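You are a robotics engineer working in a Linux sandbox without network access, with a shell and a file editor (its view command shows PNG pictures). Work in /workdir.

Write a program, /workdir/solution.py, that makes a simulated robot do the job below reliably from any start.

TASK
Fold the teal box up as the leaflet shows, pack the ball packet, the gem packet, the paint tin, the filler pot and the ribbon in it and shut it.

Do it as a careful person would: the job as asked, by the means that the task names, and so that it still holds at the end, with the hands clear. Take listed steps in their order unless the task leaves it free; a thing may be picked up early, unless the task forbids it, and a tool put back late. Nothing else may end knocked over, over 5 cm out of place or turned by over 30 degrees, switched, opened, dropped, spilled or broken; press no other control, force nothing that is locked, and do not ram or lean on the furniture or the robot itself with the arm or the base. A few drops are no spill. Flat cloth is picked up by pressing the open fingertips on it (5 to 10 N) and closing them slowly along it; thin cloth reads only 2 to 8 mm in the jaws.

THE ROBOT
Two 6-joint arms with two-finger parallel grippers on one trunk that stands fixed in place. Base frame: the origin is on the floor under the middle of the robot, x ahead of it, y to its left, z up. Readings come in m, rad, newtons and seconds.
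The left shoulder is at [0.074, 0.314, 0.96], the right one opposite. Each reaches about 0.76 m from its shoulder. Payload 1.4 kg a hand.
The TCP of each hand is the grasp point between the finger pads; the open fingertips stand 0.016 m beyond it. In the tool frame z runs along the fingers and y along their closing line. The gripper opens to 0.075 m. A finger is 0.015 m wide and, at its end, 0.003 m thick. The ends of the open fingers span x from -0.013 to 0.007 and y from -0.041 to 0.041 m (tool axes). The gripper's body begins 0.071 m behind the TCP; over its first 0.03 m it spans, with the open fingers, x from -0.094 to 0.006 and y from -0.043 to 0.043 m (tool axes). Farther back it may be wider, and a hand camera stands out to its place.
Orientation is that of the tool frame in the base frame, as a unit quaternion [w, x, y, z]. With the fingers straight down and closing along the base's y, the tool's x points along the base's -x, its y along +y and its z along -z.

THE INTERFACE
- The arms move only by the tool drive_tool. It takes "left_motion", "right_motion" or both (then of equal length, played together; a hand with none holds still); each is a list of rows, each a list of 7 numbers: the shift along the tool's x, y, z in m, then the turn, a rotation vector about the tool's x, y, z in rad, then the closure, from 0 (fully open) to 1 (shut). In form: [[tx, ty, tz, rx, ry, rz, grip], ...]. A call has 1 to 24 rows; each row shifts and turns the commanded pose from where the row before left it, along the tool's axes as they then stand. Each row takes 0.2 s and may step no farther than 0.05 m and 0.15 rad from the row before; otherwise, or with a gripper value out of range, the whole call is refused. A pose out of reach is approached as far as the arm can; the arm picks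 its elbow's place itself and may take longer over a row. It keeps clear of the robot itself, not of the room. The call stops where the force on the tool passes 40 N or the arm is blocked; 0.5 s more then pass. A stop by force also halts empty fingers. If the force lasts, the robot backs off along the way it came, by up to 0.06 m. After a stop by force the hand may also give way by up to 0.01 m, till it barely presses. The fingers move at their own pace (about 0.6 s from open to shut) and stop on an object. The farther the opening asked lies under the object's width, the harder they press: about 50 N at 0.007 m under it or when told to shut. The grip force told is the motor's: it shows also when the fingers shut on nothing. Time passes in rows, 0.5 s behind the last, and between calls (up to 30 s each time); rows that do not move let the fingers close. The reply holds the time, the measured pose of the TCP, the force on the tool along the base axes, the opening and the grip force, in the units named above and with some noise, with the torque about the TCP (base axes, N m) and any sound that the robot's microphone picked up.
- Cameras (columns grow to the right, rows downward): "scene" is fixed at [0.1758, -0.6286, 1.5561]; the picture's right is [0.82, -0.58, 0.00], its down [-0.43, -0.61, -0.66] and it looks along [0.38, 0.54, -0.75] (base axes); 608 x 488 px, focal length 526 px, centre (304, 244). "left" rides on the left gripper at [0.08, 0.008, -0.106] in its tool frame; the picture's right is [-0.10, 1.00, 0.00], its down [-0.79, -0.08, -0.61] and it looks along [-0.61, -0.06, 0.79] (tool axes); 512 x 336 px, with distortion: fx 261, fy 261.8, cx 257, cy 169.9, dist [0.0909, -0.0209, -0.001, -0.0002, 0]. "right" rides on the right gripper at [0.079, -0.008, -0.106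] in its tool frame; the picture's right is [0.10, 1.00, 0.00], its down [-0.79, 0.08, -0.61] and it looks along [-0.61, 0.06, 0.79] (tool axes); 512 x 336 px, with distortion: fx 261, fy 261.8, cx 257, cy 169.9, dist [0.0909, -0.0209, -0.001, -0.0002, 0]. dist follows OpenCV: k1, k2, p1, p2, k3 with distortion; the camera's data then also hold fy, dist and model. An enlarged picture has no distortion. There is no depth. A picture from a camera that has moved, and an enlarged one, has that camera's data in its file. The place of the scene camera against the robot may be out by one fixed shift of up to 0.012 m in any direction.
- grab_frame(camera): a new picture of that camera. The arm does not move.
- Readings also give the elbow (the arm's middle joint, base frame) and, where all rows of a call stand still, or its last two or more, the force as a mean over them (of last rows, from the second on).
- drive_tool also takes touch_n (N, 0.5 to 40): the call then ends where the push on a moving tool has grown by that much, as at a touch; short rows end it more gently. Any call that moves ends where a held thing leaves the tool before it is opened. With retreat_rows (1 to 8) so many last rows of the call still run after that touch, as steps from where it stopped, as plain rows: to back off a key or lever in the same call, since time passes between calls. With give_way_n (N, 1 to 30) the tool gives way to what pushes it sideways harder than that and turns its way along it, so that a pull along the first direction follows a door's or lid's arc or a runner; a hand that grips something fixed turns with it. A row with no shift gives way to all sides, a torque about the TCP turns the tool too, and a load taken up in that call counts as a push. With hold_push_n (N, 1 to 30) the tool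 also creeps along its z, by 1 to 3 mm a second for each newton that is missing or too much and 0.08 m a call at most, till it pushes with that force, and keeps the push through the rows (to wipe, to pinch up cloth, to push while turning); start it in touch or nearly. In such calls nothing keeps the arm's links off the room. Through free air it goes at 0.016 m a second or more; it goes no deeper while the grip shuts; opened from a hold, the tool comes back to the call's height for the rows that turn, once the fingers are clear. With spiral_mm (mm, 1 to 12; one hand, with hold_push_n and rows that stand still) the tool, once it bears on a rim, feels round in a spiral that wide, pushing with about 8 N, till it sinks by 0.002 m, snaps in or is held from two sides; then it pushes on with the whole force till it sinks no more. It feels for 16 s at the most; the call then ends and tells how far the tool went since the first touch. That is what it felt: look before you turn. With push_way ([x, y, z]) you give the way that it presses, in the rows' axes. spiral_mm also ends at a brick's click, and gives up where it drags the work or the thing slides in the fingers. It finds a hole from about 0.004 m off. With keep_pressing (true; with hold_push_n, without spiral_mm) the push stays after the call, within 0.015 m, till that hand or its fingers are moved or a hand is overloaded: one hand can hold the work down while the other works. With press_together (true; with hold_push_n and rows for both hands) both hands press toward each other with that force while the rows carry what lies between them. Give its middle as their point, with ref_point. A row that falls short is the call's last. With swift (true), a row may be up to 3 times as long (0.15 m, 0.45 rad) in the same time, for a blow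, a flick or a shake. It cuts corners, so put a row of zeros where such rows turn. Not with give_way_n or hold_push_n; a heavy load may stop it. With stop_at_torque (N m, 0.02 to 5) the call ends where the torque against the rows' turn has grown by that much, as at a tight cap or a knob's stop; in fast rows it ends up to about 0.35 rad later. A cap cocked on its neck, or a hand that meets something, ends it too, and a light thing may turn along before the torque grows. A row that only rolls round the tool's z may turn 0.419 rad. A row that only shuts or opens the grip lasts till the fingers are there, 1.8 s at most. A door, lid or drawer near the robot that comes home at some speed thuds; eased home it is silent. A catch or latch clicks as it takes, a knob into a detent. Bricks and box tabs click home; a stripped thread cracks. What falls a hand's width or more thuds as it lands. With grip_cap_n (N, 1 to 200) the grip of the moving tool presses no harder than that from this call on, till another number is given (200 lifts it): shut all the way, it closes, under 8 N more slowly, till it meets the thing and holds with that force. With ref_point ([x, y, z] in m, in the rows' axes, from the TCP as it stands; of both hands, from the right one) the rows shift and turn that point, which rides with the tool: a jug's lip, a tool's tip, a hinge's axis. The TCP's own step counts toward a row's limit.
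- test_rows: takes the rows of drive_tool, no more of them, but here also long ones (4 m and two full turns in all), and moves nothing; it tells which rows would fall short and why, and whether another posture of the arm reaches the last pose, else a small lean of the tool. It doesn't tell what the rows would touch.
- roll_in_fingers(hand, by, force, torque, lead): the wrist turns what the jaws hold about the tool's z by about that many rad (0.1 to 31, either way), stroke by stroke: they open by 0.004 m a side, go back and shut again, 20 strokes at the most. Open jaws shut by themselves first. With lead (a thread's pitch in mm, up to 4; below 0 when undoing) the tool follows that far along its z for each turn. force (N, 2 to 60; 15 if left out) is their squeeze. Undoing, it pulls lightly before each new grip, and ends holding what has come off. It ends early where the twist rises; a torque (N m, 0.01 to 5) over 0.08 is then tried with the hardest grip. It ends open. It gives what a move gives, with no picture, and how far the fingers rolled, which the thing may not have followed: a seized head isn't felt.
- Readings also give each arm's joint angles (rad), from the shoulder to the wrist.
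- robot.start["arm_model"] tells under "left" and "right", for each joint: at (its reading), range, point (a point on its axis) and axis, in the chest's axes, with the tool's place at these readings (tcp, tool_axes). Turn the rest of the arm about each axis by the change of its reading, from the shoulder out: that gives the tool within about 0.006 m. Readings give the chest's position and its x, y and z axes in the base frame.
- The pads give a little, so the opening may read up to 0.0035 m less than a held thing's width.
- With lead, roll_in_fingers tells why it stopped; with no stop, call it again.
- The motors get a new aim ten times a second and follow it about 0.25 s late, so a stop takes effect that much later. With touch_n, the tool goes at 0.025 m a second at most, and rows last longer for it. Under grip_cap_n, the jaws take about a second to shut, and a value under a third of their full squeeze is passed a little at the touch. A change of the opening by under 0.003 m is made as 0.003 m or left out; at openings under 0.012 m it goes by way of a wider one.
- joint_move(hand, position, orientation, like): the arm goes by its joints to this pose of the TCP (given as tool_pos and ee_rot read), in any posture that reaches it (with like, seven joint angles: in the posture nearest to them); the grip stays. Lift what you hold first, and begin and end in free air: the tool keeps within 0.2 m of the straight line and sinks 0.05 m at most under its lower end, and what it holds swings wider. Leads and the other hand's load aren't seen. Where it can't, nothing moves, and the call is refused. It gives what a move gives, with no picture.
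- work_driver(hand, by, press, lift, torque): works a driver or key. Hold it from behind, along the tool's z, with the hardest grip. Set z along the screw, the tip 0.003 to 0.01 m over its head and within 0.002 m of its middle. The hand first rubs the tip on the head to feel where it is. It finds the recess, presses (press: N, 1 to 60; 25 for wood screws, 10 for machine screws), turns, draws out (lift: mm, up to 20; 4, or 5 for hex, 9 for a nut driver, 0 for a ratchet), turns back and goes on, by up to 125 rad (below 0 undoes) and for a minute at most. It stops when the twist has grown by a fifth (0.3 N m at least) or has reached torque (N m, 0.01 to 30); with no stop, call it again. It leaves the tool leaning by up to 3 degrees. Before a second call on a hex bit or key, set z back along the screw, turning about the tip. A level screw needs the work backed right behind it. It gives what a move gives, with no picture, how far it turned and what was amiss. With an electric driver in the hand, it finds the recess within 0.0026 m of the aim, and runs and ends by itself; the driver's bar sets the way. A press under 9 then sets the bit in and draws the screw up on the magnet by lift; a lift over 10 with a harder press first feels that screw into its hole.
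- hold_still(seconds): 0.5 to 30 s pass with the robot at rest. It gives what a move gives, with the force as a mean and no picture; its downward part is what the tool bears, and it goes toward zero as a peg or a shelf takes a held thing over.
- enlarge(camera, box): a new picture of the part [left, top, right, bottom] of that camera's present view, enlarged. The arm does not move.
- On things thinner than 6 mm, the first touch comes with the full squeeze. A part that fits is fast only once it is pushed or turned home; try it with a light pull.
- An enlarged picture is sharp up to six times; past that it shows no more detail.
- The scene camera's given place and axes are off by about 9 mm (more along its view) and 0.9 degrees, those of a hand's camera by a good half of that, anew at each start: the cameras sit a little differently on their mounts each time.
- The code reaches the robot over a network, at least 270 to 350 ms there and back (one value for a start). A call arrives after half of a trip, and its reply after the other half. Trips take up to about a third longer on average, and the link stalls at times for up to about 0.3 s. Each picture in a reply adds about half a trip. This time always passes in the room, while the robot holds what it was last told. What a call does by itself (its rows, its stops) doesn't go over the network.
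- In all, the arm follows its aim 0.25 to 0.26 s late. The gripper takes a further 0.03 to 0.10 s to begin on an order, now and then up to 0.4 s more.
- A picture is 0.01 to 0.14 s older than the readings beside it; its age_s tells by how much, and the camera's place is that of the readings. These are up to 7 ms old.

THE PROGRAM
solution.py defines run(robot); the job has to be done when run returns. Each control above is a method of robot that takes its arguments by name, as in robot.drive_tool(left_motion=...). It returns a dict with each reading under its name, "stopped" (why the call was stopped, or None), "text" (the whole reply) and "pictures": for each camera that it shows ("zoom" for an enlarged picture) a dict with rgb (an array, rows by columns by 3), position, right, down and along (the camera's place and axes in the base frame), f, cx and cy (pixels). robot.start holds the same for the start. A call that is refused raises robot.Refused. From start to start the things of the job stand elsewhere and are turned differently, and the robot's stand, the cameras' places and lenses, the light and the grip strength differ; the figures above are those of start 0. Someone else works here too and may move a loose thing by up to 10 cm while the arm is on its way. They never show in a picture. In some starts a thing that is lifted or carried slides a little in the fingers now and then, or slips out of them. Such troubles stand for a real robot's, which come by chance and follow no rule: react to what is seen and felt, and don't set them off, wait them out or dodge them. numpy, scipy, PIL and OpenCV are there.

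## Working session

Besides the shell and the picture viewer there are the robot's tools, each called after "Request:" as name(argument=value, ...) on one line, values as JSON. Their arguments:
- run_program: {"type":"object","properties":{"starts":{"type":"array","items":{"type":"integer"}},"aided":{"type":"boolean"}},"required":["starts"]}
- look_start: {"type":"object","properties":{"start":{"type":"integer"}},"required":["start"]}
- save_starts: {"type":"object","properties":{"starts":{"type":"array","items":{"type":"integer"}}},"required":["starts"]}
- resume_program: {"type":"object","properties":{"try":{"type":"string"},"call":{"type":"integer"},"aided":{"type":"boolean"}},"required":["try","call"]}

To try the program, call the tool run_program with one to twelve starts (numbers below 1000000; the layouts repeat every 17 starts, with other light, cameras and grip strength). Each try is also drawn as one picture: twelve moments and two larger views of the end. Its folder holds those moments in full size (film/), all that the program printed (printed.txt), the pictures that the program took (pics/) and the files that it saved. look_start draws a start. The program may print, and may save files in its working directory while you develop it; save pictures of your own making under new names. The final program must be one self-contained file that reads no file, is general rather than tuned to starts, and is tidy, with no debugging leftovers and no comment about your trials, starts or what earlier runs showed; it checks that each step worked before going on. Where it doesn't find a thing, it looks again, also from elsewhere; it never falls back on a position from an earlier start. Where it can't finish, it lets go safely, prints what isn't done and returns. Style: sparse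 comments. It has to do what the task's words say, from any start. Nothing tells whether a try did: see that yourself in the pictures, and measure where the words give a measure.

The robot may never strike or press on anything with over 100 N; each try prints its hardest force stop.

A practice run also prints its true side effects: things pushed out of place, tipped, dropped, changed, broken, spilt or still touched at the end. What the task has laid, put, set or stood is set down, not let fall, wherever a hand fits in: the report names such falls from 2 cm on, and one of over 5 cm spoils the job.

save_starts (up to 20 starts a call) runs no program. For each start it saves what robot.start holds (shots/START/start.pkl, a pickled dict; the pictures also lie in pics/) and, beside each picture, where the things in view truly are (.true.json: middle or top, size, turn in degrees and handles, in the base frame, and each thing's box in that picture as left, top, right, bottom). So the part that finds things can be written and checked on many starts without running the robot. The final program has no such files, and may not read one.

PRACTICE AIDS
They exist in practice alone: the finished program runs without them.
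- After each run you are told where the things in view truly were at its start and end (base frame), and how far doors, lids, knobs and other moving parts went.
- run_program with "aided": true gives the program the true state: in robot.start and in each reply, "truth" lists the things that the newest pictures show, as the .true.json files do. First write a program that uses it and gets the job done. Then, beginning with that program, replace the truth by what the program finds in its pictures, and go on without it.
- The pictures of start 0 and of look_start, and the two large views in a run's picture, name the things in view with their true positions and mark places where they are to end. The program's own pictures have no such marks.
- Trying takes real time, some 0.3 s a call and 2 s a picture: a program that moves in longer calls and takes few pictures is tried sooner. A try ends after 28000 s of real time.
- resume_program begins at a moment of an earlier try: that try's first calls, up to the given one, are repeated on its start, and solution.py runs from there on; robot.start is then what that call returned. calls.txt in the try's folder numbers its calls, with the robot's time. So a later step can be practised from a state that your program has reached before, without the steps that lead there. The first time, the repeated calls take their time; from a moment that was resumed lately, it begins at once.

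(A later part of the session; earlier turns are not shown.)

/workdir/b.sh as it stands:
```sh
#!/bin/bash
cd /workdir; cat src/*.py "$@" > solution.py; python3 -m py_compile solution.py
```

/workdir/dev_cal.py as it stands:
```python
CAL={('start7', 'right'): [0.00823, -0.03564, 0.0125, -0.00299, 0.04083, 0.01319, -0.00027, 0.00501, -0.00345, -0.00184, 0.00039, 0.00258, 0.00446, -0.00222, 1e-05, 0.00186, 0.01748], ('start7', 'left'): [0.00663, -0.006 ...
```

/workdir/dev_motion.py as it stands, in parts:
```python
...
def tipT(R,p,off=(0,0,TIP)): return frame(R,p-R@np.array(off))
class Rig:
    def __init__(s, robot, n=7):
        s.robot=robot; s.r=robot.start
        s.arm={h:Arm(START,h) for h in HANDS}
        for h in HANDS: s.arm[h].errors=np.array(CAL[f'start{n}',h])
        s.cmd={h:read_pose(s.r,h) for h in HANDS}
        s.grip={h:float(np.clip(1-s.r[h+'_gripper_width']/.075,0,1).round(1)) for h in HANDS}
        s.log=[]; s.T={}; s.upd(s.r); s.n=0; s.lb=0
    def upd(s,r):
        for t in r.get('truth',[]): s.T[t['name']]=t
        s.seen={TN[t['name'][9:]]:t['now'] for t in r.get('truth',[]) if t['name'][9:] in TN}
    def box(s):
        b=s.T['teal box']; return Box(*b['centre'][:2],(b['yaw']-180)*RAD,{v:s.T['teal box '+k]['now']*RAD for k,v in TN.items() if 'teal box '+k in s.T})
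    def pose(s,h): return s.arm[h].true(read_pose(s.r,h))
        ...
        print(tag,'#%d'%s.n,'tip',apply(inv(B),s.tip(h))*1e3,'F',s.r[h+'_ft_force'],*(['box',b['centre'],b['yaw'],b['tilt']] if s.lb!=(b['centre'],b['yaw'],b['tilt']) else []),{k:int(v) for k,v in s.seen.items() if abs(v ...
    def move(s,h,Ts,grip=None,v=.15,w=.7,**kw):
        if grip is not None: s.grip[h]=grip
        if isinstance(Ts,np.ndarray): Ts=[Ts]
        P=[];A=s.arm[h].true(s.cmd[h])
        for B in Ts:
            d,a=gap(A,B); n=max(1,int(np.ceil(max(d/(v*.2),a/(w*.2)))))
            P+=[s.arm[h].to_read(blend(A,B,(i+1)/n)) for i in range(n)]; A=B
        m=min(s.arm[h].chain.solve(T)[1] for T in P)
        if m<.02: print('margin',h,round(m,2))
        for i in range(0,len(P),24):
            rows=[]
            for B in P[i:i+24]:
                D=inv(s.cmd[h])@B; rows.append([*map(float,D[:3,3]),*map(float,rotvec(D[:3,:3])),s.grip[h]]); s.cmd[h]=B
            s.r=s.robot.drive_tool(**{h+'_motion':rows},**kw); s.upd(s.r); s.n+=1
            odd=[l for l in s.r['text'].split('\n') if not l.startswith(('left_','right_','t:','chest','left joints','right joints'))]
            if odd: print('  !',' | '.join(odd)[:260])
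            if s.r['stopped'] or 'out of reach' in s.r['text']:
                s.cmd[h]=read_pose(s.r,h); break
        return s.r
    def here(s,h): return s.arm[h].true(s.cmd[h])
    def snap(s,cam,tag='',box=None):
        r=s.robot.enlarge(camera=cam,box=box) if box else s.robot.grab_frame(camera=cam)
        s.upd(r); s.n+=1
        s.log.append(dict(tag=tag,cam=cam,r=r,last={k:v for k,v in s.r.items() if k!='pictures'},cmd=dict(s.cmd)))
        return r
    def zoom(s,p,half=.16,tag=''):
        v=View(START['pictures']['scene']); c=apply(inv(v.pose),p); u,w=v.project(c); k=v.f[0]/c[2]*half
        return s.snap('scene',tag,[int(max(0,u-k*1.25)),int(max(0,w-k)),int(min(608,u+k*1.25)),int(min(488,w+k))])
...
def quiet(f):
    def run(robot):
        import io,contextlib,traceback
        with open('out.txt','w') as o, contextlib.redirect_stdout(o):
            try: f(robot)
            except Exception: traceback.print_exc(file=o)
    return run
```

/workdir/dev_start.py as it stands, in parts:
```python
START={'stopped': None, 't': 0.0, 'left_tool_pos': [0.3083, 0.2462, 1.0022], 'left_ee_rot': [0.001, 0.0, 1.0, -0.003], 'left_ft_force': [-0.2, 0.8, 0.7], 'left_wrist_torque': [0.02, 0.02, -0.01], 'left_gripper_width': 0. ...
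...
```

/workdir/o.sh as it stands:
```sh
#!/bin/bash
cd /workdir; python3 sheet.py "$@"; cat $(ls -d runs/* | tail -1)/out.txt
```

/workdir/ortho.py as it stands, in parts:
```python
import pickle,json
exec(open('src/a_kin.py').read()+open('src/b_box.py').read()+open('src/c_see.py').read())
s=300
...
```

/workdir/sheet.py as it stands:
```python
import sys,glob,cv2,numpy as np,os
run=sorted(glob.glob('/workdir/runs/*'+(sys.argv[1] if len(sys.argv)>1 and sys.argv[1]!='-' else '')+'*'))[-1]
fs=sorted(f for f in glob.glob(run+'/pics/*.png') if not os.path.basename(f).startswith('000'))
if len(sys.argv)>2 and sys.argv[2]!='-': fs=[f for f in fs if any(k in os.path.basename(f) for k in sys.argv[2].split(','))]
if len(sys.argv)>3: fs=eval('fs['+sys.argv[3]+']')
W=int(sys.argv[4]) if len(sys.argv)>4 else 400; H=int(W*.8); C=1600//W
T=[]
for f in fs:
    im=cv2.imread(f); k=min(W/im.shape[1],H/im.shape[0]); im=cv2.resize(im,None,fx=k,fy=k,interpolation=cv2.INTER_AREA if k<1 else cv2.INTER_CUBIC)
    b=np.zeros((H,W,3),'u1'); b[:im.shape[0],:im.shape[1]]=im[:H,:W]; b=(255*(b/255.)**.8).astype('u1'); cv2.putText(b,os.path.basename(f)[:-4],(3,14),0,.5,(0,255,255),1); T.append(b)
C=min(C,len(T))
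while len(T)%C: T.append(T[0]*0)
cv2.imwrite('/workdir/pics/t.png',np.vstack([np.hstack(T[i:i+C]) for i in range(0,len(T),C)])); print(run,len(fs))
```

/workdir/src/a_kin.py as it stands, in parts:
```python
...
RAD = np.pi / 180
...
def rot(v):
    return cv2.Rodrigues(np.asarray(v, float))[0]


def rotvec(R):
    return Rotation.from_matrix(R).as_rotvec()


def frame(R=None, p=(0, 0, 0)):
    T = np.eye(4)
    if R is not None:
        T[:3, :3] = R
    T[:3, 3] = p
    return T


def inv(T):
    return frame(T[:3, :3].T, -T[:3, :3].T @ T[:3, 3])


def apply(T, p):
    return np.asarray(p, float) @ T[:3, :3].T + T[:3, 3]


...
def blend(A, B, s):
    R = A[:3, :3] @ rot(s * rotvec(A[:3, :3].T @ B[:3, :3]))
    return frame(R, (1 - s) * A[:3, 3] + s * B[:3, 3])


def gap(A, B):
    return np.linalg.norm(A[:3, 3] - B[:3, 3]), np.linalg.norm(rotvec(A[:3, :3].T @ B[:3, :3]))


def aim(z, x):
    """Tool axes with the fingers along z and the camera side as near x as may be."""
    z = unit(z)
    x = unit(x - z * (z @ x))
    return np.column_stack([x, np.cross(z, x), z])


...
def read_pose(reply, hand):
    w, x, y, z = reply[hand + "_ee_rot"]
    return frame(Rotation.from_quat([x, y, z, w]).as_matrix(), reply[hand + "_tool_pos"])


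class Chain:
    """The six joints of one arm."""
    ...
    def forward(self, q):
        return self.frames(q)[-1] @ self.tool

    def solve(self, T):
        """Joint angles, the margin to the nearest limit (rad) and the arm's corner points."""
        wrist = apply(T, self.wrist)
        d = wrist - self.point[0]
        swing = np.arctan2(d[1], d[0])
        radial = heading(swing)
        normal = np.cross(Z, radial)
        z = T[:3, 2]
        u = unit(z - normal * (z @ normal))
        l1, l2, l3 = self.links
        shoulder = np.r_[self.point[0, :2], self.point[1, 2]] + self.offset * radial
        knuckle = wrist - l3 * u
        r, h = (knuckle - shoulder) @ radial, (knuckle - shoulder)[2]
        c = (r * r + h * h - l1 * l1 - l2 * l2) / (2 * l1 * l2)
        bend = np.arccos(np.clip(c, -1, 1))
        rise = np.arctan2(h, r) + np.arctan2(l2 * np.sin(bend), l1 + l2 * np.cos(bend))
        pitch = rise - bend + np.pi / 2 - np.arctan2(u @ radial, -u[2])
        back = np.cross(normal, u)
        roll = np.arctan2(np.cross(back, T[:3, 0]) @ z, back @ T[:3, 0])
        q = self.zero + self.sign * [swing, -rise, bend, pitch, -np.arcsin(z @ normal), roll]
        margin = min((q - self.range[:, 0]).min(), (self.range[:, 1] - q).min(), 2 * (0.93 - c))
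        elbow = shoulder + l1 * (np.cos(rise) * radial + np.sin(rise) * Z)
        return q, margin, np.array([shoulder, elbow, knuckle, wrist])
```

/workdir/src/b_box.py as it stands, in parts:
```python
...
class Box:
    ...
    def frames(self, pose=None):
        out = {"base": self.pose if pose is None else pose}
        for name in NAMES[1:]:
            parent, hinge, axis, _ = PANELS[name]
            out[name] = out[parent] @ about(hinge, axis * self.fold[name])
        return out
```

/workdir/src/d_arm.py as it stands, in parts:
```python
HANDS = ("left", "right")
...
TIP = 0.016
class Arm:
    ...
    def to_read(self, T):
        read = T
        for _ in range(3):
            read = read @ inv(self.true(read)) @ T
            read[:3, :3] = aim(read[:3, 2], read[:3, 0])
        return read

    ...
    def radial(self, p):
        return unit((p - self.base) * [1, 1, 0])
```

View /workdir/pics/t.png

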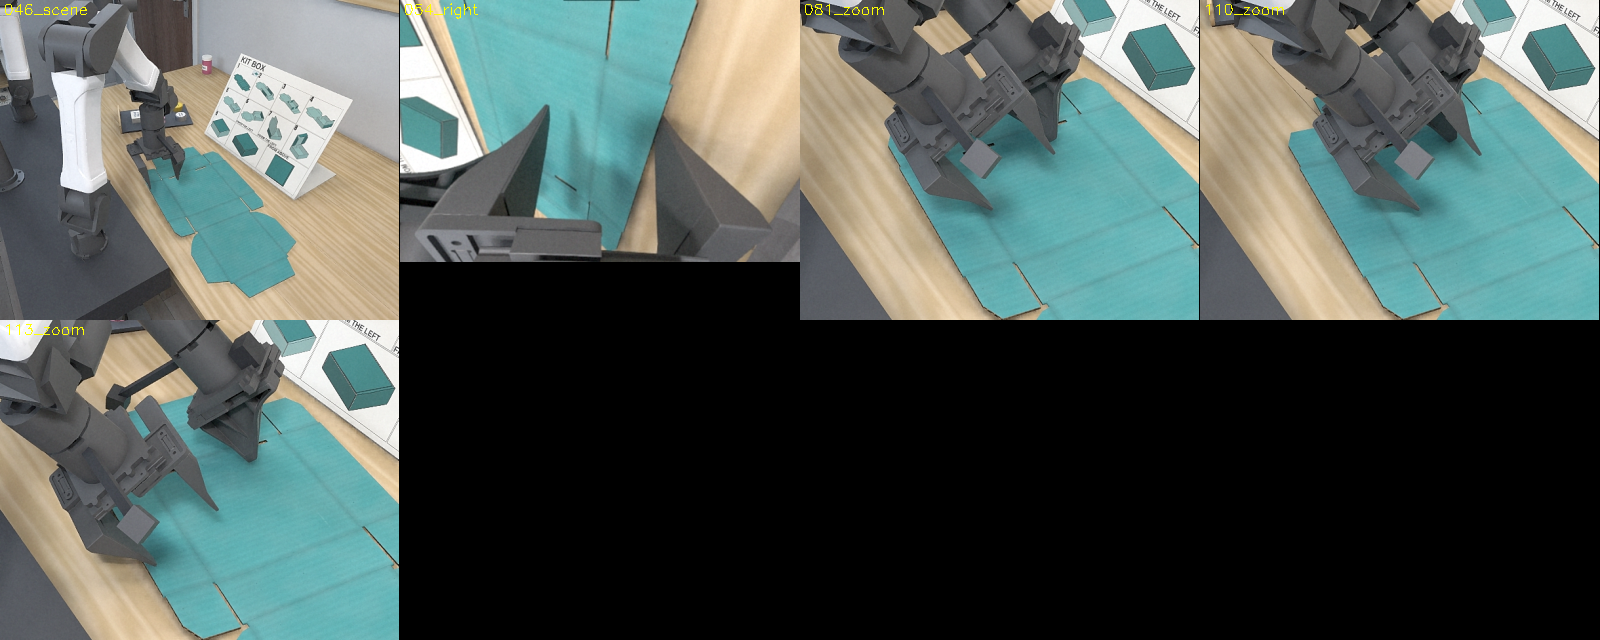

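```bash
cd /workdir; python3 - <<'E'
s=open('dev_motion.py').read()
s=s.replace("s.log=[]; s.T={}","s.log=[]; s.calls=[]; Rig.me=s; s.T={}")
s=s.replace("s.upd(s.r); s.n+=1\n            odd","s.upd(s.r); s.n+=1\n            s.calls.append(dict(h=h,cmd=dict(s.cmd),kw=kw,r={k:v for k,v in s.r.items() if k!='pictures'}))\n            odd")
s=s.replace("            except Exception: traceback.print_exc(file=o)\n","            except Exception: traceback.print_exc(file=o)\n            pickle.dump(Rig.me.calls,open('calls.pkl','wb'))\n")
open('dev_motion.py','w').write(s)
E
cat > exp.py <<'E'
@quiet
def run(robot):
    g=Rig(robot); g.snap('scene')
    B=g.box().pose; Rb=B[:3,:3]; P=lambda *p: apply(B,np.array(p)/1e3)
    h='right'
    def hand(rho,x,z,w=40,y=0):
        R=Rb@rot(Y*rho*RAD)@aim(-Z,-Y)
        side=-np.sign(R[:,1]@Rb[:,0])
        return tipT(R,P(x,y,z),(0,side*w/2e3,TIP))
    g.move(h,hand(-40,-150,50),grip=1-40/75)
    L='left'; p=P(55,30,0); R=Rb@aim([0,-np.sin(.6),-np.cos(.6)],Y); r=g.arm[L].radial(p)
    g.move(L,[tipT(R,p+Z*.15-r*.1),tipT(R,p+Z*.02)],grip=1,v=.25)
    for z in(0,-10,-20,-30):
        g.move(L,tipT(R,p+Z*z/1e3+r*z/1e3*.4),v=.04); g.say('hold',L,B)
    B=g.box().pose; Rb=B[:3,:3]
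    def say(t):
        g.say(t,h,B); T=inv(B)@g.pose(h); w=g.r[h+'_gripper_width']
        print('     tips',apply(T,[0,w/2,TIP])*1e3,'w %.1f'%(w*1e3),g.r[h+'_gripper_force'])
    g.move(h,[hand(-52,-145,10),hand(-52,-145,0.5)],v=.05); say('down')
    g.move(h,hand(-52,-128,1),v=.03); say('under')
    g.move(h,hand(-52,-116,2),v=.03); say('under')
    g.snap(h)
    arc=lambda a,r: (-81.5-r*np.cos(a*RAD)-1.4*np.sin(a*RAD),r*np.sin(a*RAD)-1.4*np.cos(a*RAD))
    last=10
    for a in(20,45,70,90,110,130):
        g.move(h,[hand(-52,*arc(b,36)) for b in [*range(last+10,a,10),a]],v=.06); say('push %d'%a)
        if a in(90,130): g.zoom(P(-40,0,30))
        if g.seen.get('near',99)<12: break
        if a>20:
            g.move(h,[hand(-52,*arc(b,36)) for b in np.linspace(a,a*.15,8)],v=.06); say('   back'); last=int(a*.15)
        else: last=a
    g.zoom(P(-40,0,30))
    g.r=robot.hold_still(seconds=20); g.upd(g.r); say('later')
E
./b.sh dev_cal.py dev_start.py dev_motion.py exp.py
```

```text
(no output)
```

Request:
resume_program(try="012_start7", call=33, aided=true)

```text
start 7: the program ran to its end; ended at 112 s after 14 calls; force stops 0; side effects: kit box is still touched; picture: runs/014_start7/film.png
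truly, at the start (base frame, m): teal box middle [0.4, -0.177, 0.741], turned 173.0 degrees; ball packet middle [0.422, 0.274, 0.758], turned 70.0 degrees; teal box inside top [0.4, -0.179, 0.743], turned 173.0 degrees; gem packet middle [0.511, 0.283, 0.757], turned 70.0 degrees; paint tin middle [0.561, 0.179, 0.758], turned 70.0 degrees; filler pot middle [0.589, 0.254, 0.758], turned 70.0 degrees; ribbon middle [0.483, 0.208, 0.757], turned 70.0 degrees; teal box right front ear middle [0.306, -0.053, 0.741], turned to -0.0 degrees (shut 90.0, open 0.0); teal box right side middle [0.292, -0.165, 0.741], turned to -0.0 degrees (shut 90.0, open 0.0); teal box front wall middle [0.413, -0.065, 0.741], turned to -0.0 degrees (shut 90.0, open 0.0); teal box wall top middle [0.417, -0.035, 0.741], turned to -0.0 degrees (shut 90.0, open 0.0); teal box inner wall middle [0.42, -0.006, 0.741], turned to -0.0 degrees (shut 90.0, open 0.0); supplies board middle [0.486, 0.25, 0.758], turned 70.0 degrees; teal box right back ear middle [0.279, -0.276, 0.741], turned to 0.0 degrees (shut 90.0, open 0.0); teal box back wall middle [0.386, -0.29, 0.741], turned to -0.0 degrees (shut 90.0, open 0.0); teal box left front ear middle [0.52, -0.078, 0.741], turned to -0.0 degrees (shut 90.0, open 0.0)
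truly, at the end (base frame, m): teal box middle [0.404, -0.182, 0.741], turned 172.0 degrees; ball packet middle [0.422, 0.274, 0.758], turned 70.0 degrees; teal box inside top [0.404, -0.183, 0.743], turned 172.0 degrees; gem packet middle [0.511, 0.283, 0.757], turned 70.0 degrees; paint tin middle [0.561, 0.179, 0.758], turned 70.0 degrees; filler pot middle [0.589, 0.254, 0.758], turned 70.0 degrees; ribbon middle [0.483, 0.208, 0.757], turned 70.0 degrees; teal box right side middle [0.297, -0.167, 0.745], turned to 8.2 degrees (shut 90.0, open 0.0); teal box left side middle [0.511, -0.196, 0.742], turned to 0.0 degrees (shut 90.0, open 0.0); teal box left front ear middle [0.526, -0.084, 0.742], turned to 0.0 degrees (shut 90.0, open 0.0); teal box front wall middle [0.419, -0.069, 0.742], turned to 0.0 degrees (shut 90.0, open 0.0); teal box wall top middle [0.423, -0.04, 0.742], turned to -0.0 degrees (shut 90.0, open 0.0); teal box right back ear middle [0.282, -0.279, 0.745], turned to 0.0 degrees (shut 90.0, open 0.0); teal box right front ear middle [0.312, -0.056, 0.745], turned to 0.0 degrees (shut 90.0, open 0.0); teal box inner wall middle [0.427, -0.011, 0.742], turned to -0.0 degrees (shut 90.0, open 0.0); teal box left back ear middle [0.496, -0.307, 0.742], turned to 0.0 degrees (shut 90.0, open 0.0)
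truly, parts that move: teal box right front ear turns from 90 (shut) to 0 (open) degrees: -0 at the start, -0 to -0 on the way, 0 at the end; teal box right side turns from 90 (shut) to 0 (open) degrees: -0 at the start, -0 to 8.2 on the way, 8.2 at the end; teal box front wall turns from 90 (shut) to 0 (open) degrees: -0 at the start, -0 to -0 on the way, 0 at the end; teal box wall top turns from 90 (shut) to 0 (open) degrees: -0 at the start, -0 to -0 on the way, -0 at the end; teal box inner wall turns from 90 (shut) to 0 (open) degrees: -0 at the start, -0 to -0 on the way, -0 at the end; teal box right back ear turns from 90 (shut) to 0 (open) degrees: 0 at the start, 0 to 0 on the way, 0 at the end; teal box back wall turns from 90 (shut) to 0 (open) degrees: -0 at the start, -0 to -0 on the way, -0 at the end; teal box left front ear turns from 90 (shut) to 0 (open) degrees: -0 at the start, -0 to -0 on the way, 0 at the end
```

```bash
cd /workdir; ./o.sh
```

```text
/workdir/runs/014_start7 3
margin left -0.16
  ! left hand out of reach, approached as far as the arm can: row 17 (row 17: the arm is stretched; short by 0.004 m and 0.0 rad)
margin left -0.14
hold #4 tip [54.7 28.5  2.2] F [0.5, -0.8, -1.2] box [0.403, -0.18, 0.742] 173.0 0 {'near': 8}
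margin left -0.11
hold #5 tip [54.9 28.9  3.9] F [8.2, -6.7, 0.8] box [0.403, -0.181, 0.741] 173.0 0 {'near': 8}
margin left -0.04
hold #6 tip [54.5 28.4  3.2] F [6.2, -4.7, 3.6] box [0.404, -0.181, 0.741] 172.0 0 {'near': 8}
margin left 0.02
hold #7 tip [54.3 28.7  2.6] F [6.5, -4.7, 5.0] {'near': 8}
  ! right hand out of reach, approached as far as the arm can: row 3 (row 3: the arm would meet the robot's body; short by 0.01 m and 0.052 rad)
down #8 tip [-133.1   -0.4   45.9] F [0.3, -1.4, -1.2] {'near': 8}
     tips [-146.9   -0.5   31.6] w 39.8 0.1
  ! right hand out of reach, approached as far as the arm can: row 1 (row 1: the arm would meet the robot's body; short by 0.005 m and 0.017 rad)
under #9 tip [-132.9   -1.3   44.6] F [-0.5, 1.5, -1.0] {'near': 8}
     tips [-146.8   -1.4   30.4] w 39.8 0.2
  ! right hand out of reach, approached as far as the arm can: row 1 (row 1: the arm would meet the robot's body; short by 0.005 m and 0.017 rad)
under #10 tip [-133.1   -1.2   44.7] F [1.2, 1.4, -0.1] {'near': 8}
     tips [-146.9   -1.3   30.4] w 39.8 0.1
  ! right hand out of reach, approached as far as the arm can: row 1 (row 1: the arm would meet the robot's body; short by 0.012 m and 0.035 rad)
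push 20 #12 tip [-133.1   -1.2   44.7] F [0.1, 1.1, -1.0] {'near': 8}
     tips [-146.9   -1.3   30.4] w 39.8 0.1
later #13 tip [-133.1   -1.6   44.5] F [0.2, 0.8, -0.1] box [0.404, -0.182, 0.741] 172.0 0 {'near': 8}
     tips [-147.    -1.8   30.3] w 39.8 0.1
```

View /workdir/pics/t.png

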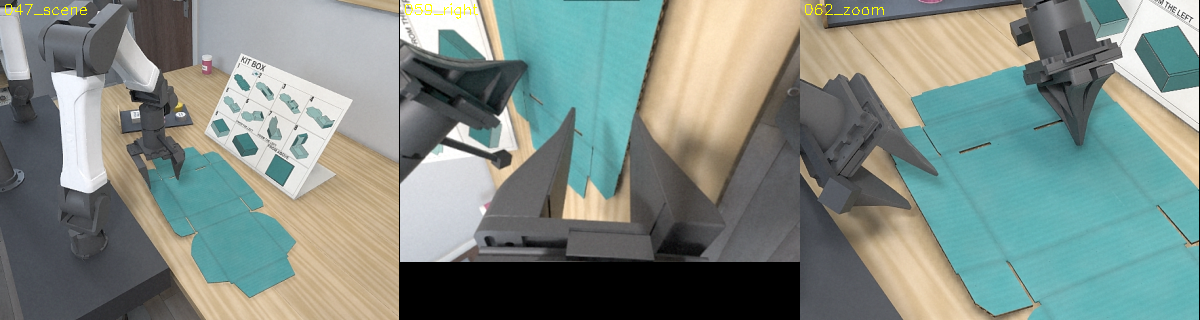

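```bash
cd /workdir; cat > stiff.py <<'E'
import pickle,sys,glob
for f in sorted(glob.glob('src/*.py')): exec(open(f).read())
exec(open('dev_start.py').read())
np.set_printoptions(suppress=True,linewidth=200,precision=2)
rows=[]
for run in sys.argv[1:]:
  for c in pickle.load(open(glob.glob(f'runs/{run}*')[0]+'/calls.pkl','rb')):
    h=c['h']; r=c['r']; ch=Chain(START,h)
    if 'out of reach' in r['text'] or r['stopped']: continue
    T=read_pose(r,h); q=ch.solve(T)[0]; qc=ch.solve(c['cmd'][h])[0]; Fs=ch.frames(q)
    F=np.array(r[h+'_ft_force']); M=np.array(r[h+'_wrist_torque'])
    tau=np.array([(G[:3,:3]@a)@(np.cross(T[:3,3]-apply(G,p),F)+M) for G,a,p in zip(Fs,ch.axis,ch.point)])
    rows.append((q-qc,tau)); print(h,(q-qc)/RAD,tau,F)
d,t=np.array(rows).transpose(1,0,2)
for j in range(6):
    k=np.polyfit(t[:,j],d[:,j],1); print(j,'K',1/k[0],'off',k[1]/RAD,'res',np.std(d[:,j]-np.polyval(k,t[:,j]))/RAD)
E
python3 stiff.py 014
```

```text
right [-0.76 -0.44 -0.26  0.22 -0.56 -0.79] [-0.12 -0.2   0.14  0.2   0.26 -0.03] [-0.6 -0.9  1.9]
left [ 0.14 -0.22  0.    0.02  0.07  0.09] [ 0.18  0.58  0.25 -0.06 -0.03 -0.06] [ 0.5 -0.8 -1.2]
left [ 0.14 -1.67  0.58 -0.27  0.08  0.19] [-1.06 -2.38 -2.7  -2.31  0.38 -0.38] [ 8.2 -6.7  0.8]
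left [ 0.17 -2.14 -0.34  0.23 -0.07  0.32] [-0.99 -3.49 -3.04 -1.9   0.23 -0.26] [ 6.2 -4.7  3.6]
left [ 0.01 -3.23  0.11 -0.09 -0.71  0.3 ] [-1.14 -4.36 -3.64 -2.06  0.21 -0.26] [ 6.5 -4.7  5. ]
0 K -217.07231288695417 off -0.22519105411075294 res 0.322921018243571
1 K 99.26767095256317 off -0.4036358108781605 res 0.2078270353569323
2 K -953.2776462399411 off -0.08775038829606177 res 0.31111395441019374
3 K 595.3524635833772 off 0.14009674938688685 res 0.16096213262781983
4 K -155.89449999541642 off -0.1607275258494878 res 0.3296087593025159
5 K -26.1570115449215 off -0.41357419724161126 res 0.29723902232704086
```

```bash
cd /workdir; cat > exp.py <<'E'
@quiet
def run(robot):
    g=Rig(robot); g.snap('scene'); h='right'
    B=g.box().pose; Rb=B[:3,:3]; P=lambda *p: apply(B,np.array(p)/1e3)
    def hand(rho,phi,x,y,z): return tipT(Rb@rot(Y*rho*RAD)@rot(X*phi*RAD)@aim(-Z,-Y),P(x,y,z))
    g.move(h,hand(0,0,0,0,60),grip=1)
    for rho,phi in((0,0),(20,0),(-25,0),(0,25)):
        g.move(h,[hand(rho,phi,0,0,20),hand(rho,phi,0,0,5)]); g.say('free',h,B)
        for d in((0,0,-10),(0,0,-25),(6,0,-25),(-6,0,-25),(0,6,-25),(0,-6,-25),(0,0,-10),(0,0,10)):
            g.move(h,hand(rho,phi,*d),v=.05); g.say(str(d),h,B)
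E
./b.sh dev_cal.py dev_start.py dev_motion.py exp.py
```

```text
(no output)
```

Request:
resume_program(try="012_start7", call=33, aided=true)

```text
start 7: the program ran to its end; ended at 122 s after 38 calls; force stops 0; side effects: none; picture: runs/015_start7/film.png
truly, at the start (base frame, m): teal box middle [0.4, -0.177, 0.741], turned 173.0 degrees; ball packet middle [0.422, 0.274, 0.758], turned 70.0 degrees; teal box inside top [0.4, -0.179, 0.743], turned 173.0 degrees; gem packet middle [0.511, 0.283, 0.757], turned 70.0 degrees; paint tin middle [0.561, 0.179, 0.758], turned 70.0 degrees; filler pot middle [0.589, 0.254, 0.758], turned 70.0 degrees; ribbon middle [0.483, 0.208, 0.757], turned 70.0 degrees; teal box right front ear middle [0.306, -0.053, 0.741], turned to -0.0 degrees (shut 90.0, open 0.0); teal box right side middle [0.292, -0.165, 0.741], turned to -0.0 degrees (shut 90.0, open 0.0); teal box front wall middle [0.413, -0.065, 0.741], turned to -0.0 degrees (shut 90.0, open 0.0); teal box wall top middle [0.417, -0.035, 0.741], turned to -0.0 degrees (shut 90.0, open 0.0); teal box inner wall middle [0.42, -0.006, 0.741], turned to -0.0 degrees (shut 90.0, open 0.0); supplies board middle [0.486, 0.25, 0.758], turned 70.0 degrees; teal box right back ear middle [0.279, -0.276, 0.741], turned to 0.0 degrees (shut 90.0, open 0.0); teal box back wall middle [0.386, -0.29, 0.741], turned to -0.0 degrees (shut 90.0, open 0.0); teal box left front ear middle [0.52, -0.078, 0.741], turned to -0.0 degrees (shut 90.0, open 0.0)
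truly, at the end (base frame, m): teal box middle [0.416, -0.18, 0.742], turned 173.0 degrees; ball packet middle [0.422, 0.274, 0.758], turned 70.0 degrees; teal box inside top [0.415, -0.182, 0.743], turned 173.0 degrees; gem packet middle [0.511, 0.283, 0.757], turned 70.0 degrees; paint tin middle [0.561, 0.179, 0.758], turned 70.0 degrees; filler pot middle [0.589, 0.254, 0.758], turned 70.0 degrees; ribbon middle [0.483, 0.208, 0.757], turned 70.0 degrees; teal box right side middle [0.309, -0.166, 0.745], turned to 8.2 degrees (shut 90.0, open 0.0); teal box back wall middle [0.401, -0.292, 0.742], turned to 0.0 degrees (shut 90.0, open 0.0); teal box left side middle [0.523, -0.194, 0.742], turned to 0.0 degrees (shut 90.0, open 0.0); teal box front wall middle [0.43, -0.068, 0.742], turned to 0.0 degrees (shut 90.0, open 0.0); teal box right back ear middle [0.294, -0.278, 0.745], turned to 0.0 degrees (shut 90.0, open 0.0); teal box left back ear middle [0.508, -0.306, 0.742], turned to 0.0 degrees (shut 90.0, open 0.0); teal box right front ear middle [0.323, -0.054, 0.745], turned to 0.0 degrees (shut 90.0, open 0.0); teal box wall top middle [0.434, -0.038, 0.742], turned to -0.0 degrees (shut 90.0, open 0.0); teal box left front ear middle [0.537, -0.082, 0.742], turned to 0.0 degrees (shut 90.0, open 0.0)
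truly, parts that move: teal box right front ear turns from 90 (shut) to 0 (open) degrees: -0 at the start, -0 to -0 on the way, 0 at the end; teal box right side turns from 90 (shut) to 0 (open) degrees: -0 at the start, -0 to 8.2 on the way, 8.2 at the end; teal box front wall turns from 90 (shut) to 0 (open) degrees: -0 at the start, -0 to -0 on the way, 0 at the end; teal box wall top turns from 90 (shut) to 0 (open) degrees: -0 at the start, -0 to -0 on the way, -0 at the end; teal box inner wall turns from 90 (shut) to 0 (open) degrees: -0 at the start, -0 to -0 on the way, -0 at the end; teal box right back ear turns from 90 (shut) to 0 (open) degrees: 0 at the start, 0 to 0 on the way, 0 at the end; teal box back wall turns from 90 (shut) to 0 (open) degrees: -0 at the start, -0 to -0 on the way, 0 at the end; teal box left front ear turns from 90 (shut) to 0 (open) degrees: -0 at the start, -0 to -0 on the way, 0 at the end
```

```bash
cd /workdir; cat runs/015*/out.txt; python3 stiff.py 015
```

```text
free #3 tip [ 2.8 -0.7 11.4] F [-1.0, 0.2, 1.4] box [0.403, -0.18, 0.742] 173.0 0 {'near': 8}
(0, 0, -10) #4 tip [ 2.5 -0.9  0.9] F [-1.4, -1.0, 4.6] box [0.403, -0.18, 0.741] 173.0 0 {'near': 8}
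(0, 0, -25) #5 tip [ 2.6 -1.1  0.3] F [-6.0, -2.4, 11.9] {'near': 8}
(6, 0, -25) #6 tip [ 2.9 -1.1  0.2] F [-4.7, 0.3, 12.4] {'near': 8}
(-6, 0, -25) #7 tip [ 1.8 -0.   0.1] F [0.5, 0.4, 12.3] {'near': 8}
(0, 6, -25) #8 tip [ 2.  -0.3 -0.3] F [-5.3, -1.7, 14.1] {'near': 8}
(0, -6, -25) #9 tip [ 2.6 -1.4  0. ] F [-0.8, 3.5, 14.8] {'near': 8}
(0, 0, -10) #10 tip [ 2.5 -1.2  0.9] F [-0.3, 0.9, 5.7] {'near': 8}
(0, 0, 10) #11 tip [ 0.  -3.4  8.8] F [3.1, 2.2, -1.2] box [0.403, -0.18, 0.742] 173.0 0 {'near': 8}
free #12 tip [-0.5 -4.4  7.2] F [-4.2, -1.2, 0.8] {'near': 8}
(0, 0, -10) #13 tip [ 0.4 -2.7  0.9] F [-6.8, -2.7, 5.4] box [0.403, -0.18, 0.741] 173.0 0 {'near': 8}
(0, 0, -25) #14 tip [ 1.7 -2.6 -0.3] F [-0.2, -0.3, 9.7] {'near': 8}
(6, 0, -25) #15 tip [ 2.1 -3.3 -0.6] F [-6.7, -1.5, 9.9] {'near': 8}
(-6, 0, -25) #16 tip [ 1.3 -1.7 -0. ] F [5.1, 1.5, 9.5] {'near': 8}
(0, 6, -25) #17 tip [ 1.1 -1.3 -0.3] F [-2.1, -1.5, 9.0] {'near': 8}
(0, -6, -25) #18 tip [ 2.4 -3.6 -0. ] F [6.1, 2.8, 8.0] {'near': 8}
(0, 0, -10) #19 tip [ 0.7 -3.3  1.2] F [-2.7, -0.8, 4.3] {'near': 8}
(0, 0, 10) #20 tip [-2.2 -5.   6.1] F [-0.5, 0.0, -1.3] box [0.403, -0.18, 0.742] 173.0 0 {'near': 8}
free #21 tip [ 2.3 -1.   8. ] F [-1.0, -1.5, 1.8] {'near': 8}
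(0, 0, -10) #22 tip [ 3.7 -2.1  1.6] F [-2.2, -1.4, 6.9] box [0.405, -0.18, 0.741] 173.0 0 {'near': 8}
(0, 0, -25) #23 tip [11.1 -0.7  0.4] F [-5.8, 0.0, 16.6] box [0.413, -0.18, 0.741] 172.0 0 {'near': 8}
(6, 0, -25) #24 tip [16.3  0.2  0.4] F [-7.4, -0.6, 14.0] box [0.418, -0.18, 0.741] 172.0 0 {'near': 8}
(-6, 0, -25) #25 tip [15.5  0.8  0.5] F [-1.3, 0.3, 10.8] {'near': 8}
(0, 6, -25) #26 tip [15.6  1.2  0.3] F [-6.8, -2.9, 14.4] {'near': 8}
(0, -6, -25) #27 tip [16.9 -0.   0.6] F [-3.1, 3.0, 10.4] {'near': 8}
(0, 0, -10) #28 tip [14.6  0.7  2. ] F [0.2, 0.5, 0.4] box [0.417, -0.18, 0.741] 172.0 0 {'near': 8}
(0, 0, 10) #29 tip [ 1.3 -3.3 11.1] F [0.3, 0.2, -0.9] box [0.415, -0.18, 0.741] 173.0 0 {'near': 8}
free #30 tip [-0.2 -2.9  9.3] F [0.3, -0.1, 1.6] {'near': 8}
(0, 0, -10) #31 tip [ 0.3 -2.4  3.6] F [-3.8, -1.8, 8.5] {'near': 8}
(0, 0, -25) #32 tip [-0.1 -1.8  2.6] F [-5.5, -2.4, 18.2] {'near': 8}
(6, 0, -25) #33 tip [ 0.2 -1.6  2.5] F [-7.3, -2.7, 17.7] box [0.416, -0.18, 0.741] 173.0 0 {'near': 8}
(-6, 0, -25) #34 tip [-0.5 -1.5  2.7] F [-1.9, -2.8, 16.8] {'near': 8}
(0, 6, -25) #35 tip [-0.3 -1.1  2.4] F [-5.7, -5.2, 18.9] {'near': 8}
(0, -6, -25) #36 tip [ 0.8 -3.2  2.7] F [-4.0, -1.6, 16.9] {'near': 8}
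(0, 0, -10) #37 tip [-0.1 -1.6  3.7] F [-0.7, -2.0, 9.4] {'near': 8}
(0, 0, 10) #38 tip [-3.3 -3.2  8. ] F [-3.9, -0.4, -1.1] box [0.416, -0.18, 0.742] 173.0 0 {'near': 8}
right [ 0.04 -0.23  0.33 -0.14  0.34  0.21] [-0.15  0.64  1.74  1.12 -0.02  0.23] [-4.6 -1.9  0. ]
right [-0.17 -0.55 -0.8   1.24  0.3  -0.  ] [ 0.19 -0.27  0.14  0.28 -0.06  0.05] [-1.   0.2  1.4]
right [-0.18 -1.29 -0.77  1.96  0.3  -0.01] [-0.16 -1.22 -0.09  0.53  0.16  0.04] [-1.4 -1.   4.6]
right [-0.02 -3.28 -1.18  4.48  0.7   0.15] [-0.13 -2.8   0.56  1.82  0.3   0.27] [-6.  -2.4 11.9]
right [ 0.4  -3.27 -0.97  5.25  0.65  0.56] [ 0.68 -3.43 -0.42  1.34  0.08  0.2 ] [-4.7  0.3 12.4]
right [-0.08 -2.86 -1.99  4.34  1.14  0.01] [ 0.11 -4.31 -2.3   0.17  0.32 -0.04] [ 0.5  0.4 12.3]
right [-0.29 -3.27 -0.76  4.53  1.45 -0.04] [ 0.05 -3.76 -0.19  1.65  0.31  0.22] [-5.3 -1.7 14.1]
right [ 0.85 -2.95 -1.76  4.51  0.99  0.94] [ 1.27 -5.18 -2.75  0.22 -0.06  0.09] [-0.8  3.5 14.8]
right [ 0.11 -1.35 -0.52  1.66  0.99  0.2 ] [ 0.35 -1.93 -0.96  0.15  0.05  0.02] [-0.3  0.9  5.7]
right [-0.01  0.19  0.21 -0.11  0.91  0.15] [ 0.39 -0.35 -1.31 -0.96 -0.14 -0.12] [ 3.1  2.2 -1.2]
right [-0.2  -0.42  0.45  0.31  0.73 -0.1 ] [ 0.09  0.6   1.42  1.08 -0.02  0.16] [-4.2 -1.2  0.8]
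right [-0.06 -1.24 -0.21  1.71  0.67 -0.2 ] [-0.13 -0.46  1.79  2.1   0.07  0.32] [-6.8 -2.7  5.4]
right [-0.11 -2.88 -0.58  3.55  0.74 -0.15] [-0.04 -3.29 -1.1   1.02  0.05  0.1 ] [-0.2 -0.3  9.7]
right [ 0.06 -2.61 -0.43  4.33  0.5   0.21] [ 0.27 -2.11  1.06  2.46 -0.1   0.38] [-6.7 -1.5  9.9]
right [-0.38 -2.61 -1.61  3.59  0.75 -0.27] [-0.05 -4.4  -3.09 -0.34  0.11 -0.09] [5.1 1.5 9.5]
right [-0.64 -2.87 -0.34  3.84  0.88 -0.2 ] [-0.27 -2.68 -0.32  1.38  0.07  0.16] [-2.1 -1.5  9. ]
right [ 0.41 -2.61 -1.35  3.69  0.55  0.7 ] [ 0.31 -4.08 -3.27 -0.69  0.02 -0.11] [6.1 2.8 8. ]
right [-0.21 -1.38 -0.06  1.56  0.62  0.06] [ 0.02 -0.96  0.4   1.01 -0.03  0.17] [-2.7 -0.8  4.3]
right [-0.25  0.53  0.39 -0.01  0.58 -0.06] [ 0.03  0.51  0.3  -0.05 -0.    0.04] [-0.5  0.  -1.3]
right [-0.44 -0.63  0.16 -0.05 -0.27 -0.76] [-0.34 -0.22  0.39  0.31  0.24 -0.05] [-1.  -1.5  1.8]
right [-0.21 -2.03  0.11  1.21  0.83 -0.58] [-0.21 -1.73 -0.19  0.22  0.57 -0.07] [-2.2 -1.4  6.9]
right [ 0.57 -3.6   0.08  1.08  3.8  -0.49] [ 0.77 -4.57 -1.1   0.07  0.92 -0.18] [-5.8  0.  16.6]
right [ 0.7  -3.65  0.22  0.92  3.66 -0.51] [ 0.64 -3.45  0.04  0.53  0.83  0.01] [-7.4 -0.6 14. ]
right [ 0.   -2.61 -0.85 -0.59  4.37 -1.41] [ 0.32 -3.45 -1.67 -0.46  0.68 -0.24] [-1.3  0.3 10.8]
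right [ 0.01 -3.11  0.05  0.21  4.61 -1.28] [-0.09 -3.49  0.23  0.6   1.12 -0.12] [-6.8 -2.9 14.4]
right [ 0.87 -3.01 -0.5  -0.51  3.84 -0.67] [ 1.47 -3.37 -1.63 -0.5   0.24 -0.15] [-3.1  3.  10.4]
right [-0.13 -0.92 -0.02 -2.39  2.56 -0.99] [ 0.12 -0.34 -0.37 -0.23  0.06  0.01] [0.2 0.5 0.4]
right [-0.11 -0.1   0.33 -0.34  0.86 -0.5 ] [ 0.09  0.19 -0.01 -0.07 -0.06 -0.05] [ 0.3  0.2 -0.9]
right [-0.1  -0.95  0.21  0.72  0.61 -0.19] [-0.08 -0.52 -0.36 -0.03  0.02  0.02] [ 0.3 -0.1  1.6]
right [-0.16 -2.29 -0.38  2.78  0.39 -0.16] [-0.18 -2.11  0.01  0.77 -0.04  0.11] [-3.8 -1.8  8.5]
right [-0.2  -4.68 -0.59  5.31  0.16  0.26] [-0.19 -4.97 -1.06  1.07 -0.33  0.2 ] [-5.5 -2.4 18.2]
right [-0.29 -4.6  -0.5   6.23 -0.66  0.65] [-0.07 -4.45 -0.16  1.6  -0.39  0.28] [-7.3 -2.7 17.7]
right [-0.94 -4.21 -1.39  5.16 -0.79  0.22] [-0.72 -5.06 -2.13  0.34 -0.18  0.1 ] [-1.9 -2.8 16.8]
right [-1.29 -4.68 -0.41  5.62 -0.47  0.22] [-1.09 -5.09 -0.89  1.22 -0.    0.17] [-5.7 -5.2 18.9]
right [-0.26 -4.24 -1.16  5.27 -1.17  0.85] [-0.17 -4.74 -1.37  0.82 -0.43  0.27] [-4.  -1.6 16.9]
right [-0.81 -2.15 -0.38  2.74 -1.14 -0.1 ] [-0.6  -2.94 -1.35  0.11 -0.07  0.03] [-0.7 -2.   9.4]
right [-0.49  0.24  0.16  0.56 -0.38 -0.12] [ 0.25  1.08  1.79  0.9  -0.11  0.19] [-3.9 -0.4 -1.1]
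0 K 68.39665188373246 off -0.1700131735417975 res 0.1828855933469026
1 K 80.00332437373534 off -0.5041754134799545 res 0.5174224436355518
2 K 165.33634524298787 off -0.2834284014688871 res 0.4639545926018254
3 K 41.235291099225726 off 1.4671048234497133 res 1.9238089946406425
4 K 16.466856772874912 off 0.5433390367850439 res 0.8240365993338937
5 K 28.80938167329197 off -0.23467954062864438 res 0.4214100753044708
```

```bash
cd /workdir
python3 - <<'E'
s=open('src/a_kin.py').read()
s=s.replace('''    def solve(self, T):''','''    def torques(self, q, point, force, moment=(0, 0, 0)):
        """What the joints have to give for a force at a point of the tool."""
        frames = self.frames(q)
        at = apply(frames[-1] @ self.tool, point)
        return np.array([(T[:3, :3] @ a) @ (np.cross(at - apply(T, p), force) + moment)
                         for T, a, p in zip(frames, self.axis, self.point)])

    def solve(self, T):''')
open('src/a_kin.py','w').write(s)
s=open('dev_motion.py').read()
a=s.index("    def move("); b=s.index("    def here(")
s=s[:a]+'''    def move(s,h,Ts,grip=None,v=.15,w=.7,F=None,at=(0,0,TIP),fix=0,**kw):
        if isinstance(Ts,np.ndarray): Ts=[Ts]
        g0=s.grip[h]
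        if grip is None: grip=g0
        gs=grip if isinstance(grip,list) else [grip]*len(Ts)
        s.grip[h]=gs[-1]
        arm=s.arm[h]; ch=arm.chain
        P=[];G=[];A=s.want[h]; F0=s.F[h]; F1=np.zeros(3) if F is None else np.array(F,float)
        for k,B in enumerate(Ts):
            d,a=gap(A,B); n=max(1,int(np.ceil(max(d/(v*.2),a/(w*.2),np.linalg.norm(F1-F0)/4))))
            for i in range(n):
                t=(i+1)/n; q,m,_=ch.solve(arm.to_read(blend(A,B,t)))
                if m<.02 and i==n-1: print('margin',h,round(m,2))
                P.append(ch.forward(q+s.bias[h]+ch.torques(q,at,F0+(F1-F0)*t)/KP)); G.append(gs[k])
            A=B; F0=F1
        s.want[h]=A; s.F[h]=F1
        for i in range(0,len(P),24):
            rows=[]
            for B,gr in zip(P[i:i+24],G[i:i+24]):
                D=inv(s.cmd[h])@B; rows.append([*map(float,D[:3,3]),*map(float,rotvec(D[:3,:3])),float(gr)]); s.cmd[h]=B
            s.r=s.robot.drive_tool(**{h+'_motion':rows},**kw); s.upd(s.r); s.n+=1
            s.calls.append(dict(h=h,cmd=dict(s.cmd),kw=kw,r={k:v for k,v in s.r.items() if k!='pictures'}))
            odd=[l for l in s.r['text'].split('\\n') if not l.startswith(('left_','right_','t:','chest','left joints','right joints'))]
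            if odd: print('  !',' | '.join(odd)[:260])
            if s.r['stopped'] or 'out of reach' in s.r['text']:
                s.cmd[h]=read_pose(s.r,h); s.want[h]=s.pose(h); s.F[h]=np.zeros(3); s.bias[h]*=0; return s.r
        if fix and gap(s.pose(h)@frame(None,at),A@frame(None,at))[0]>.001:
            s.bias[h]+=.8*(q-ch.solve(read_pose(s.r,h))[0]); s.move(h,A,F=F,at=at,fix=fix-1)
        return s.r
'''+s[b:]
s=s.replace("        s.log=[];","        s.want={h:s.pose(h) for h in HANDS}; s.F={h:np.zeros(3) for h in HANDS}; s.bias={h:np.zeros(6) for h in HANDS}\n        s.log=[];")
s=s.replace("class Rig:","KP=np.array([80,80,80,10,10,10.])\nclass Rig:")
open('dev_motion.py','w').write(s)
E
cat > exp.py <<'E'
@quiet
def run(robot):
    g=Rig(robot); h='right'
    g.snap('scene')
    B=g.box().pose; Rb=B[:3,:3]; P=lambda *p: apply(B,np.array(p)/1e3)
    s=-1; xa=-63; F=[0,0,-30]
    def hand(rho,w,xa,z):
        R=Rb@rot(Y*(-s)*rho*RAD)@aim(-Z,-Y)
        return tipT(R,P(xa,-10,z),(0,-w/2e3,TIP))
    def say(t):
        g.say(t,h,B); T=inv(B)@g.pose(h); w=g.r[h+'_gripper_width']
        print('     tips',apply(T,[0,w/2,TIP])*1e3,apply(T,[0,-w/2,TIP])*1e3,'w %.1f'%(w*1e3),g.r[h+'_gripper_force'])
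    at=lambda w:(0,-w/2e3,TIP)
    g.move(h,[hand(-1,75,xa,60),hand(-1,75,xa,6),],grip=0,grip_cap_n=200,fix=2); say('above')
    g.move(h,hand(-1,75,xa,1),F=F,at=at(75)); say('z')
    for rho,w in((-1,68),(4,68),(8,65),(12,65),(16,62),(20,62),(24,59),(28,56),(32,53)):
        g.move(h,hand(rho,w,xa-(75-w)*.7,1),grip=1-w/75,F=F,at=at(w),w=.2); say('rho%d'%rho)
        if rho in(20,32): g.snap(h,box=[170,80,380,230])
        if rho>10 and g.seen['near']<15: break
    g.zoom(P(-60,0,30)); xa-=(75-w)*.7
    g.move(h,hand(rho,w,xa,1),at=at(w))
    g.move(h,hand(rho,75,xa+5,5),grip=0); say('open')
    g.move(h,[hand(rho,75,xa,20),hand(0,75,xa,70)],grip=0); say('up')
    g.snap(h)
    g.r=robot.hold_still(seconds=10); g.upd(g.r); say('later')
E
./b.sh dev_cal.py dev_start.py dev_motion.py exp.py
```

```text
(no output)
```

Request:
resume_program(try="012_start7", call=33, aided=true)

```text
start 7: the program ran to its end; ended at 105 s after 18 calls; force stops 0; side effects: none; picture: runs/016_start7/film.png
truly, at the start (base frame, m): teal box middle [0.4, -0.177, 0.741], turned 173.0 degrees; ball packet middle [0.422, 0.274, 0.758], turned 70.0 degrees; teal box inside top [0.4, -0.179, 0.743], turned 173.0 degrees; gem packet middle [0.511, 0.283, 0.757], turned 70.0 degrees; paint tin middle [0.561, 0.179, 0.758], turned 70.0 degrees; filler pot middle [0.589, 0.254, 0.758], turned 70.0 degrees; ribbon middle [0.483, 0.208, 0.757], turned 70.0 degrees; teal box right front ear middle [0.306, -0.053, 0.741], turned to -0.0 degrees (shut 90.0, open 0.0); teal box right side middle [0.292, -0.165, 0.741], turned to -0.0 degrees (shut 90.0, open 0.0); teal box front wall middle [0.413, -0.065, 0.741], turned to -0.0 degrees (shut 90.0, open 0.0);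 teal box wall top middle [0.417, -0.035, 0.741], turned to -0.0 degrees (shut 90.0, open 0.0); teal box inner wall middle [0.42, -0.006, 0.741], turned to -0.0 degrees (shut 90.0, open 0.0); supplies board middle [0.486, 0.25, 0.758], turned 70.0 degrees; teal box right back ear middle [0.279, -0.276, 0.741], turned to 0.0 degrees (shut 90.0, open 0.0); teal box back wall middle [0.386, -0.29, 0.741], turned to -0.0 degrees (shut 90.0, open 0.0); teal box left front ear middle [0.52, -0.078, 0.741], turned to -0.0 degrees (shut 90.0, open 0.0)
truly, at the end (base frame, m): teal box middle [0.405, -0.18, 0.742], turned 173.0 degrees; ball packet middle [0.422, 0.274, 0.758], turned 70.0 degrees; teal box inside top [0.405, -0.182, 0.743], turned 173.0 degrees; gem packet middle [0.511, 0.283, 0.757], turned 70.0 degrees; paint tin middle [0.561, 0.179, 0.758], turned 70.0 degrees; filler pot middle [0.589, 0.254, 0.758], turned 70.0 degrees; ribbon middle [0.483, 0.208, 0.757], turned 70.0 degrees; teal box right side middle [0.298, -0.166, 0.746], turned to 9.7 degrees (shut 90.0, open 0.0); teal box right back ear middle [0.284, -0.278, 0.746], turned to 0.0 degrees (shut 90.0, open 0.0); teal box right front ear middle [0.313, -0.055, 0.746], turned to 0.0 degrees (shut 90.0, open 0.0); teal box back wall middle [0.39, -0.293, 0.741], turned to -0.0 degrees (shut 90.0, open 0.0); teal box front wall middle [0.42, -0.068, 0.742], turned to 0.1 degrees (shut 90.0, open 0.0); teal box wall top middle [0.424, -0.038, 0.742], turned to -0.0 degrees (shut 90.0, open 0.0); teal box right lid wing middle [0.279, -0.39, 0.742], turned to 0.0 degrees (shut 90.0, open 0.0); teal box inner wall middle [0.427, -0.009, 0.742], turned to -0.0 degrees (shut 90.0, open 0.0); teal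 box left side middle [0.512, -0.194, 0.742], turned to 0.0 degrees (shut 90.0, open 0.0)
truly, parts that move: teal box right front ear turns from 90 (shut) to 0 (open) degrees: -0 at the start, -0 to -0 on the way, 0 at the end; teal box right side turns from 90 (shut) to 0 (open) degrees: -0 at the start, -0 to 27.3 on the way, 9.7 at the end; teal box front wall turns from 90 (shut) to 0 (open) degrees: -0 at the start, -0 to 0.1 on the way, 0.1 at the end; teal box wall top turns from 90 (shut) to 0 (open) degrees: -0 at the start, -0 to -0 on the way, -0 at the end; teal box inner wall turns from 90 (shut) to 0 (open) degrees: -0 at the start, -0 to -0 on the way, -0 at the end; teal box right back ear turns from 90 (shut) to 0 (open) degrees: 0 at the start, 0 to 0 on the way, 0 at the end; teal box back wall turns from 90 (shut) to 0 (open) degrees: -0 at the start, -0 to -0 on the way, -0 at the end; teal box left front ear turns from 90 (shut) to 0 (open) degrees: -0 at the start, -0 to -0 on the way, -0 at the end
```

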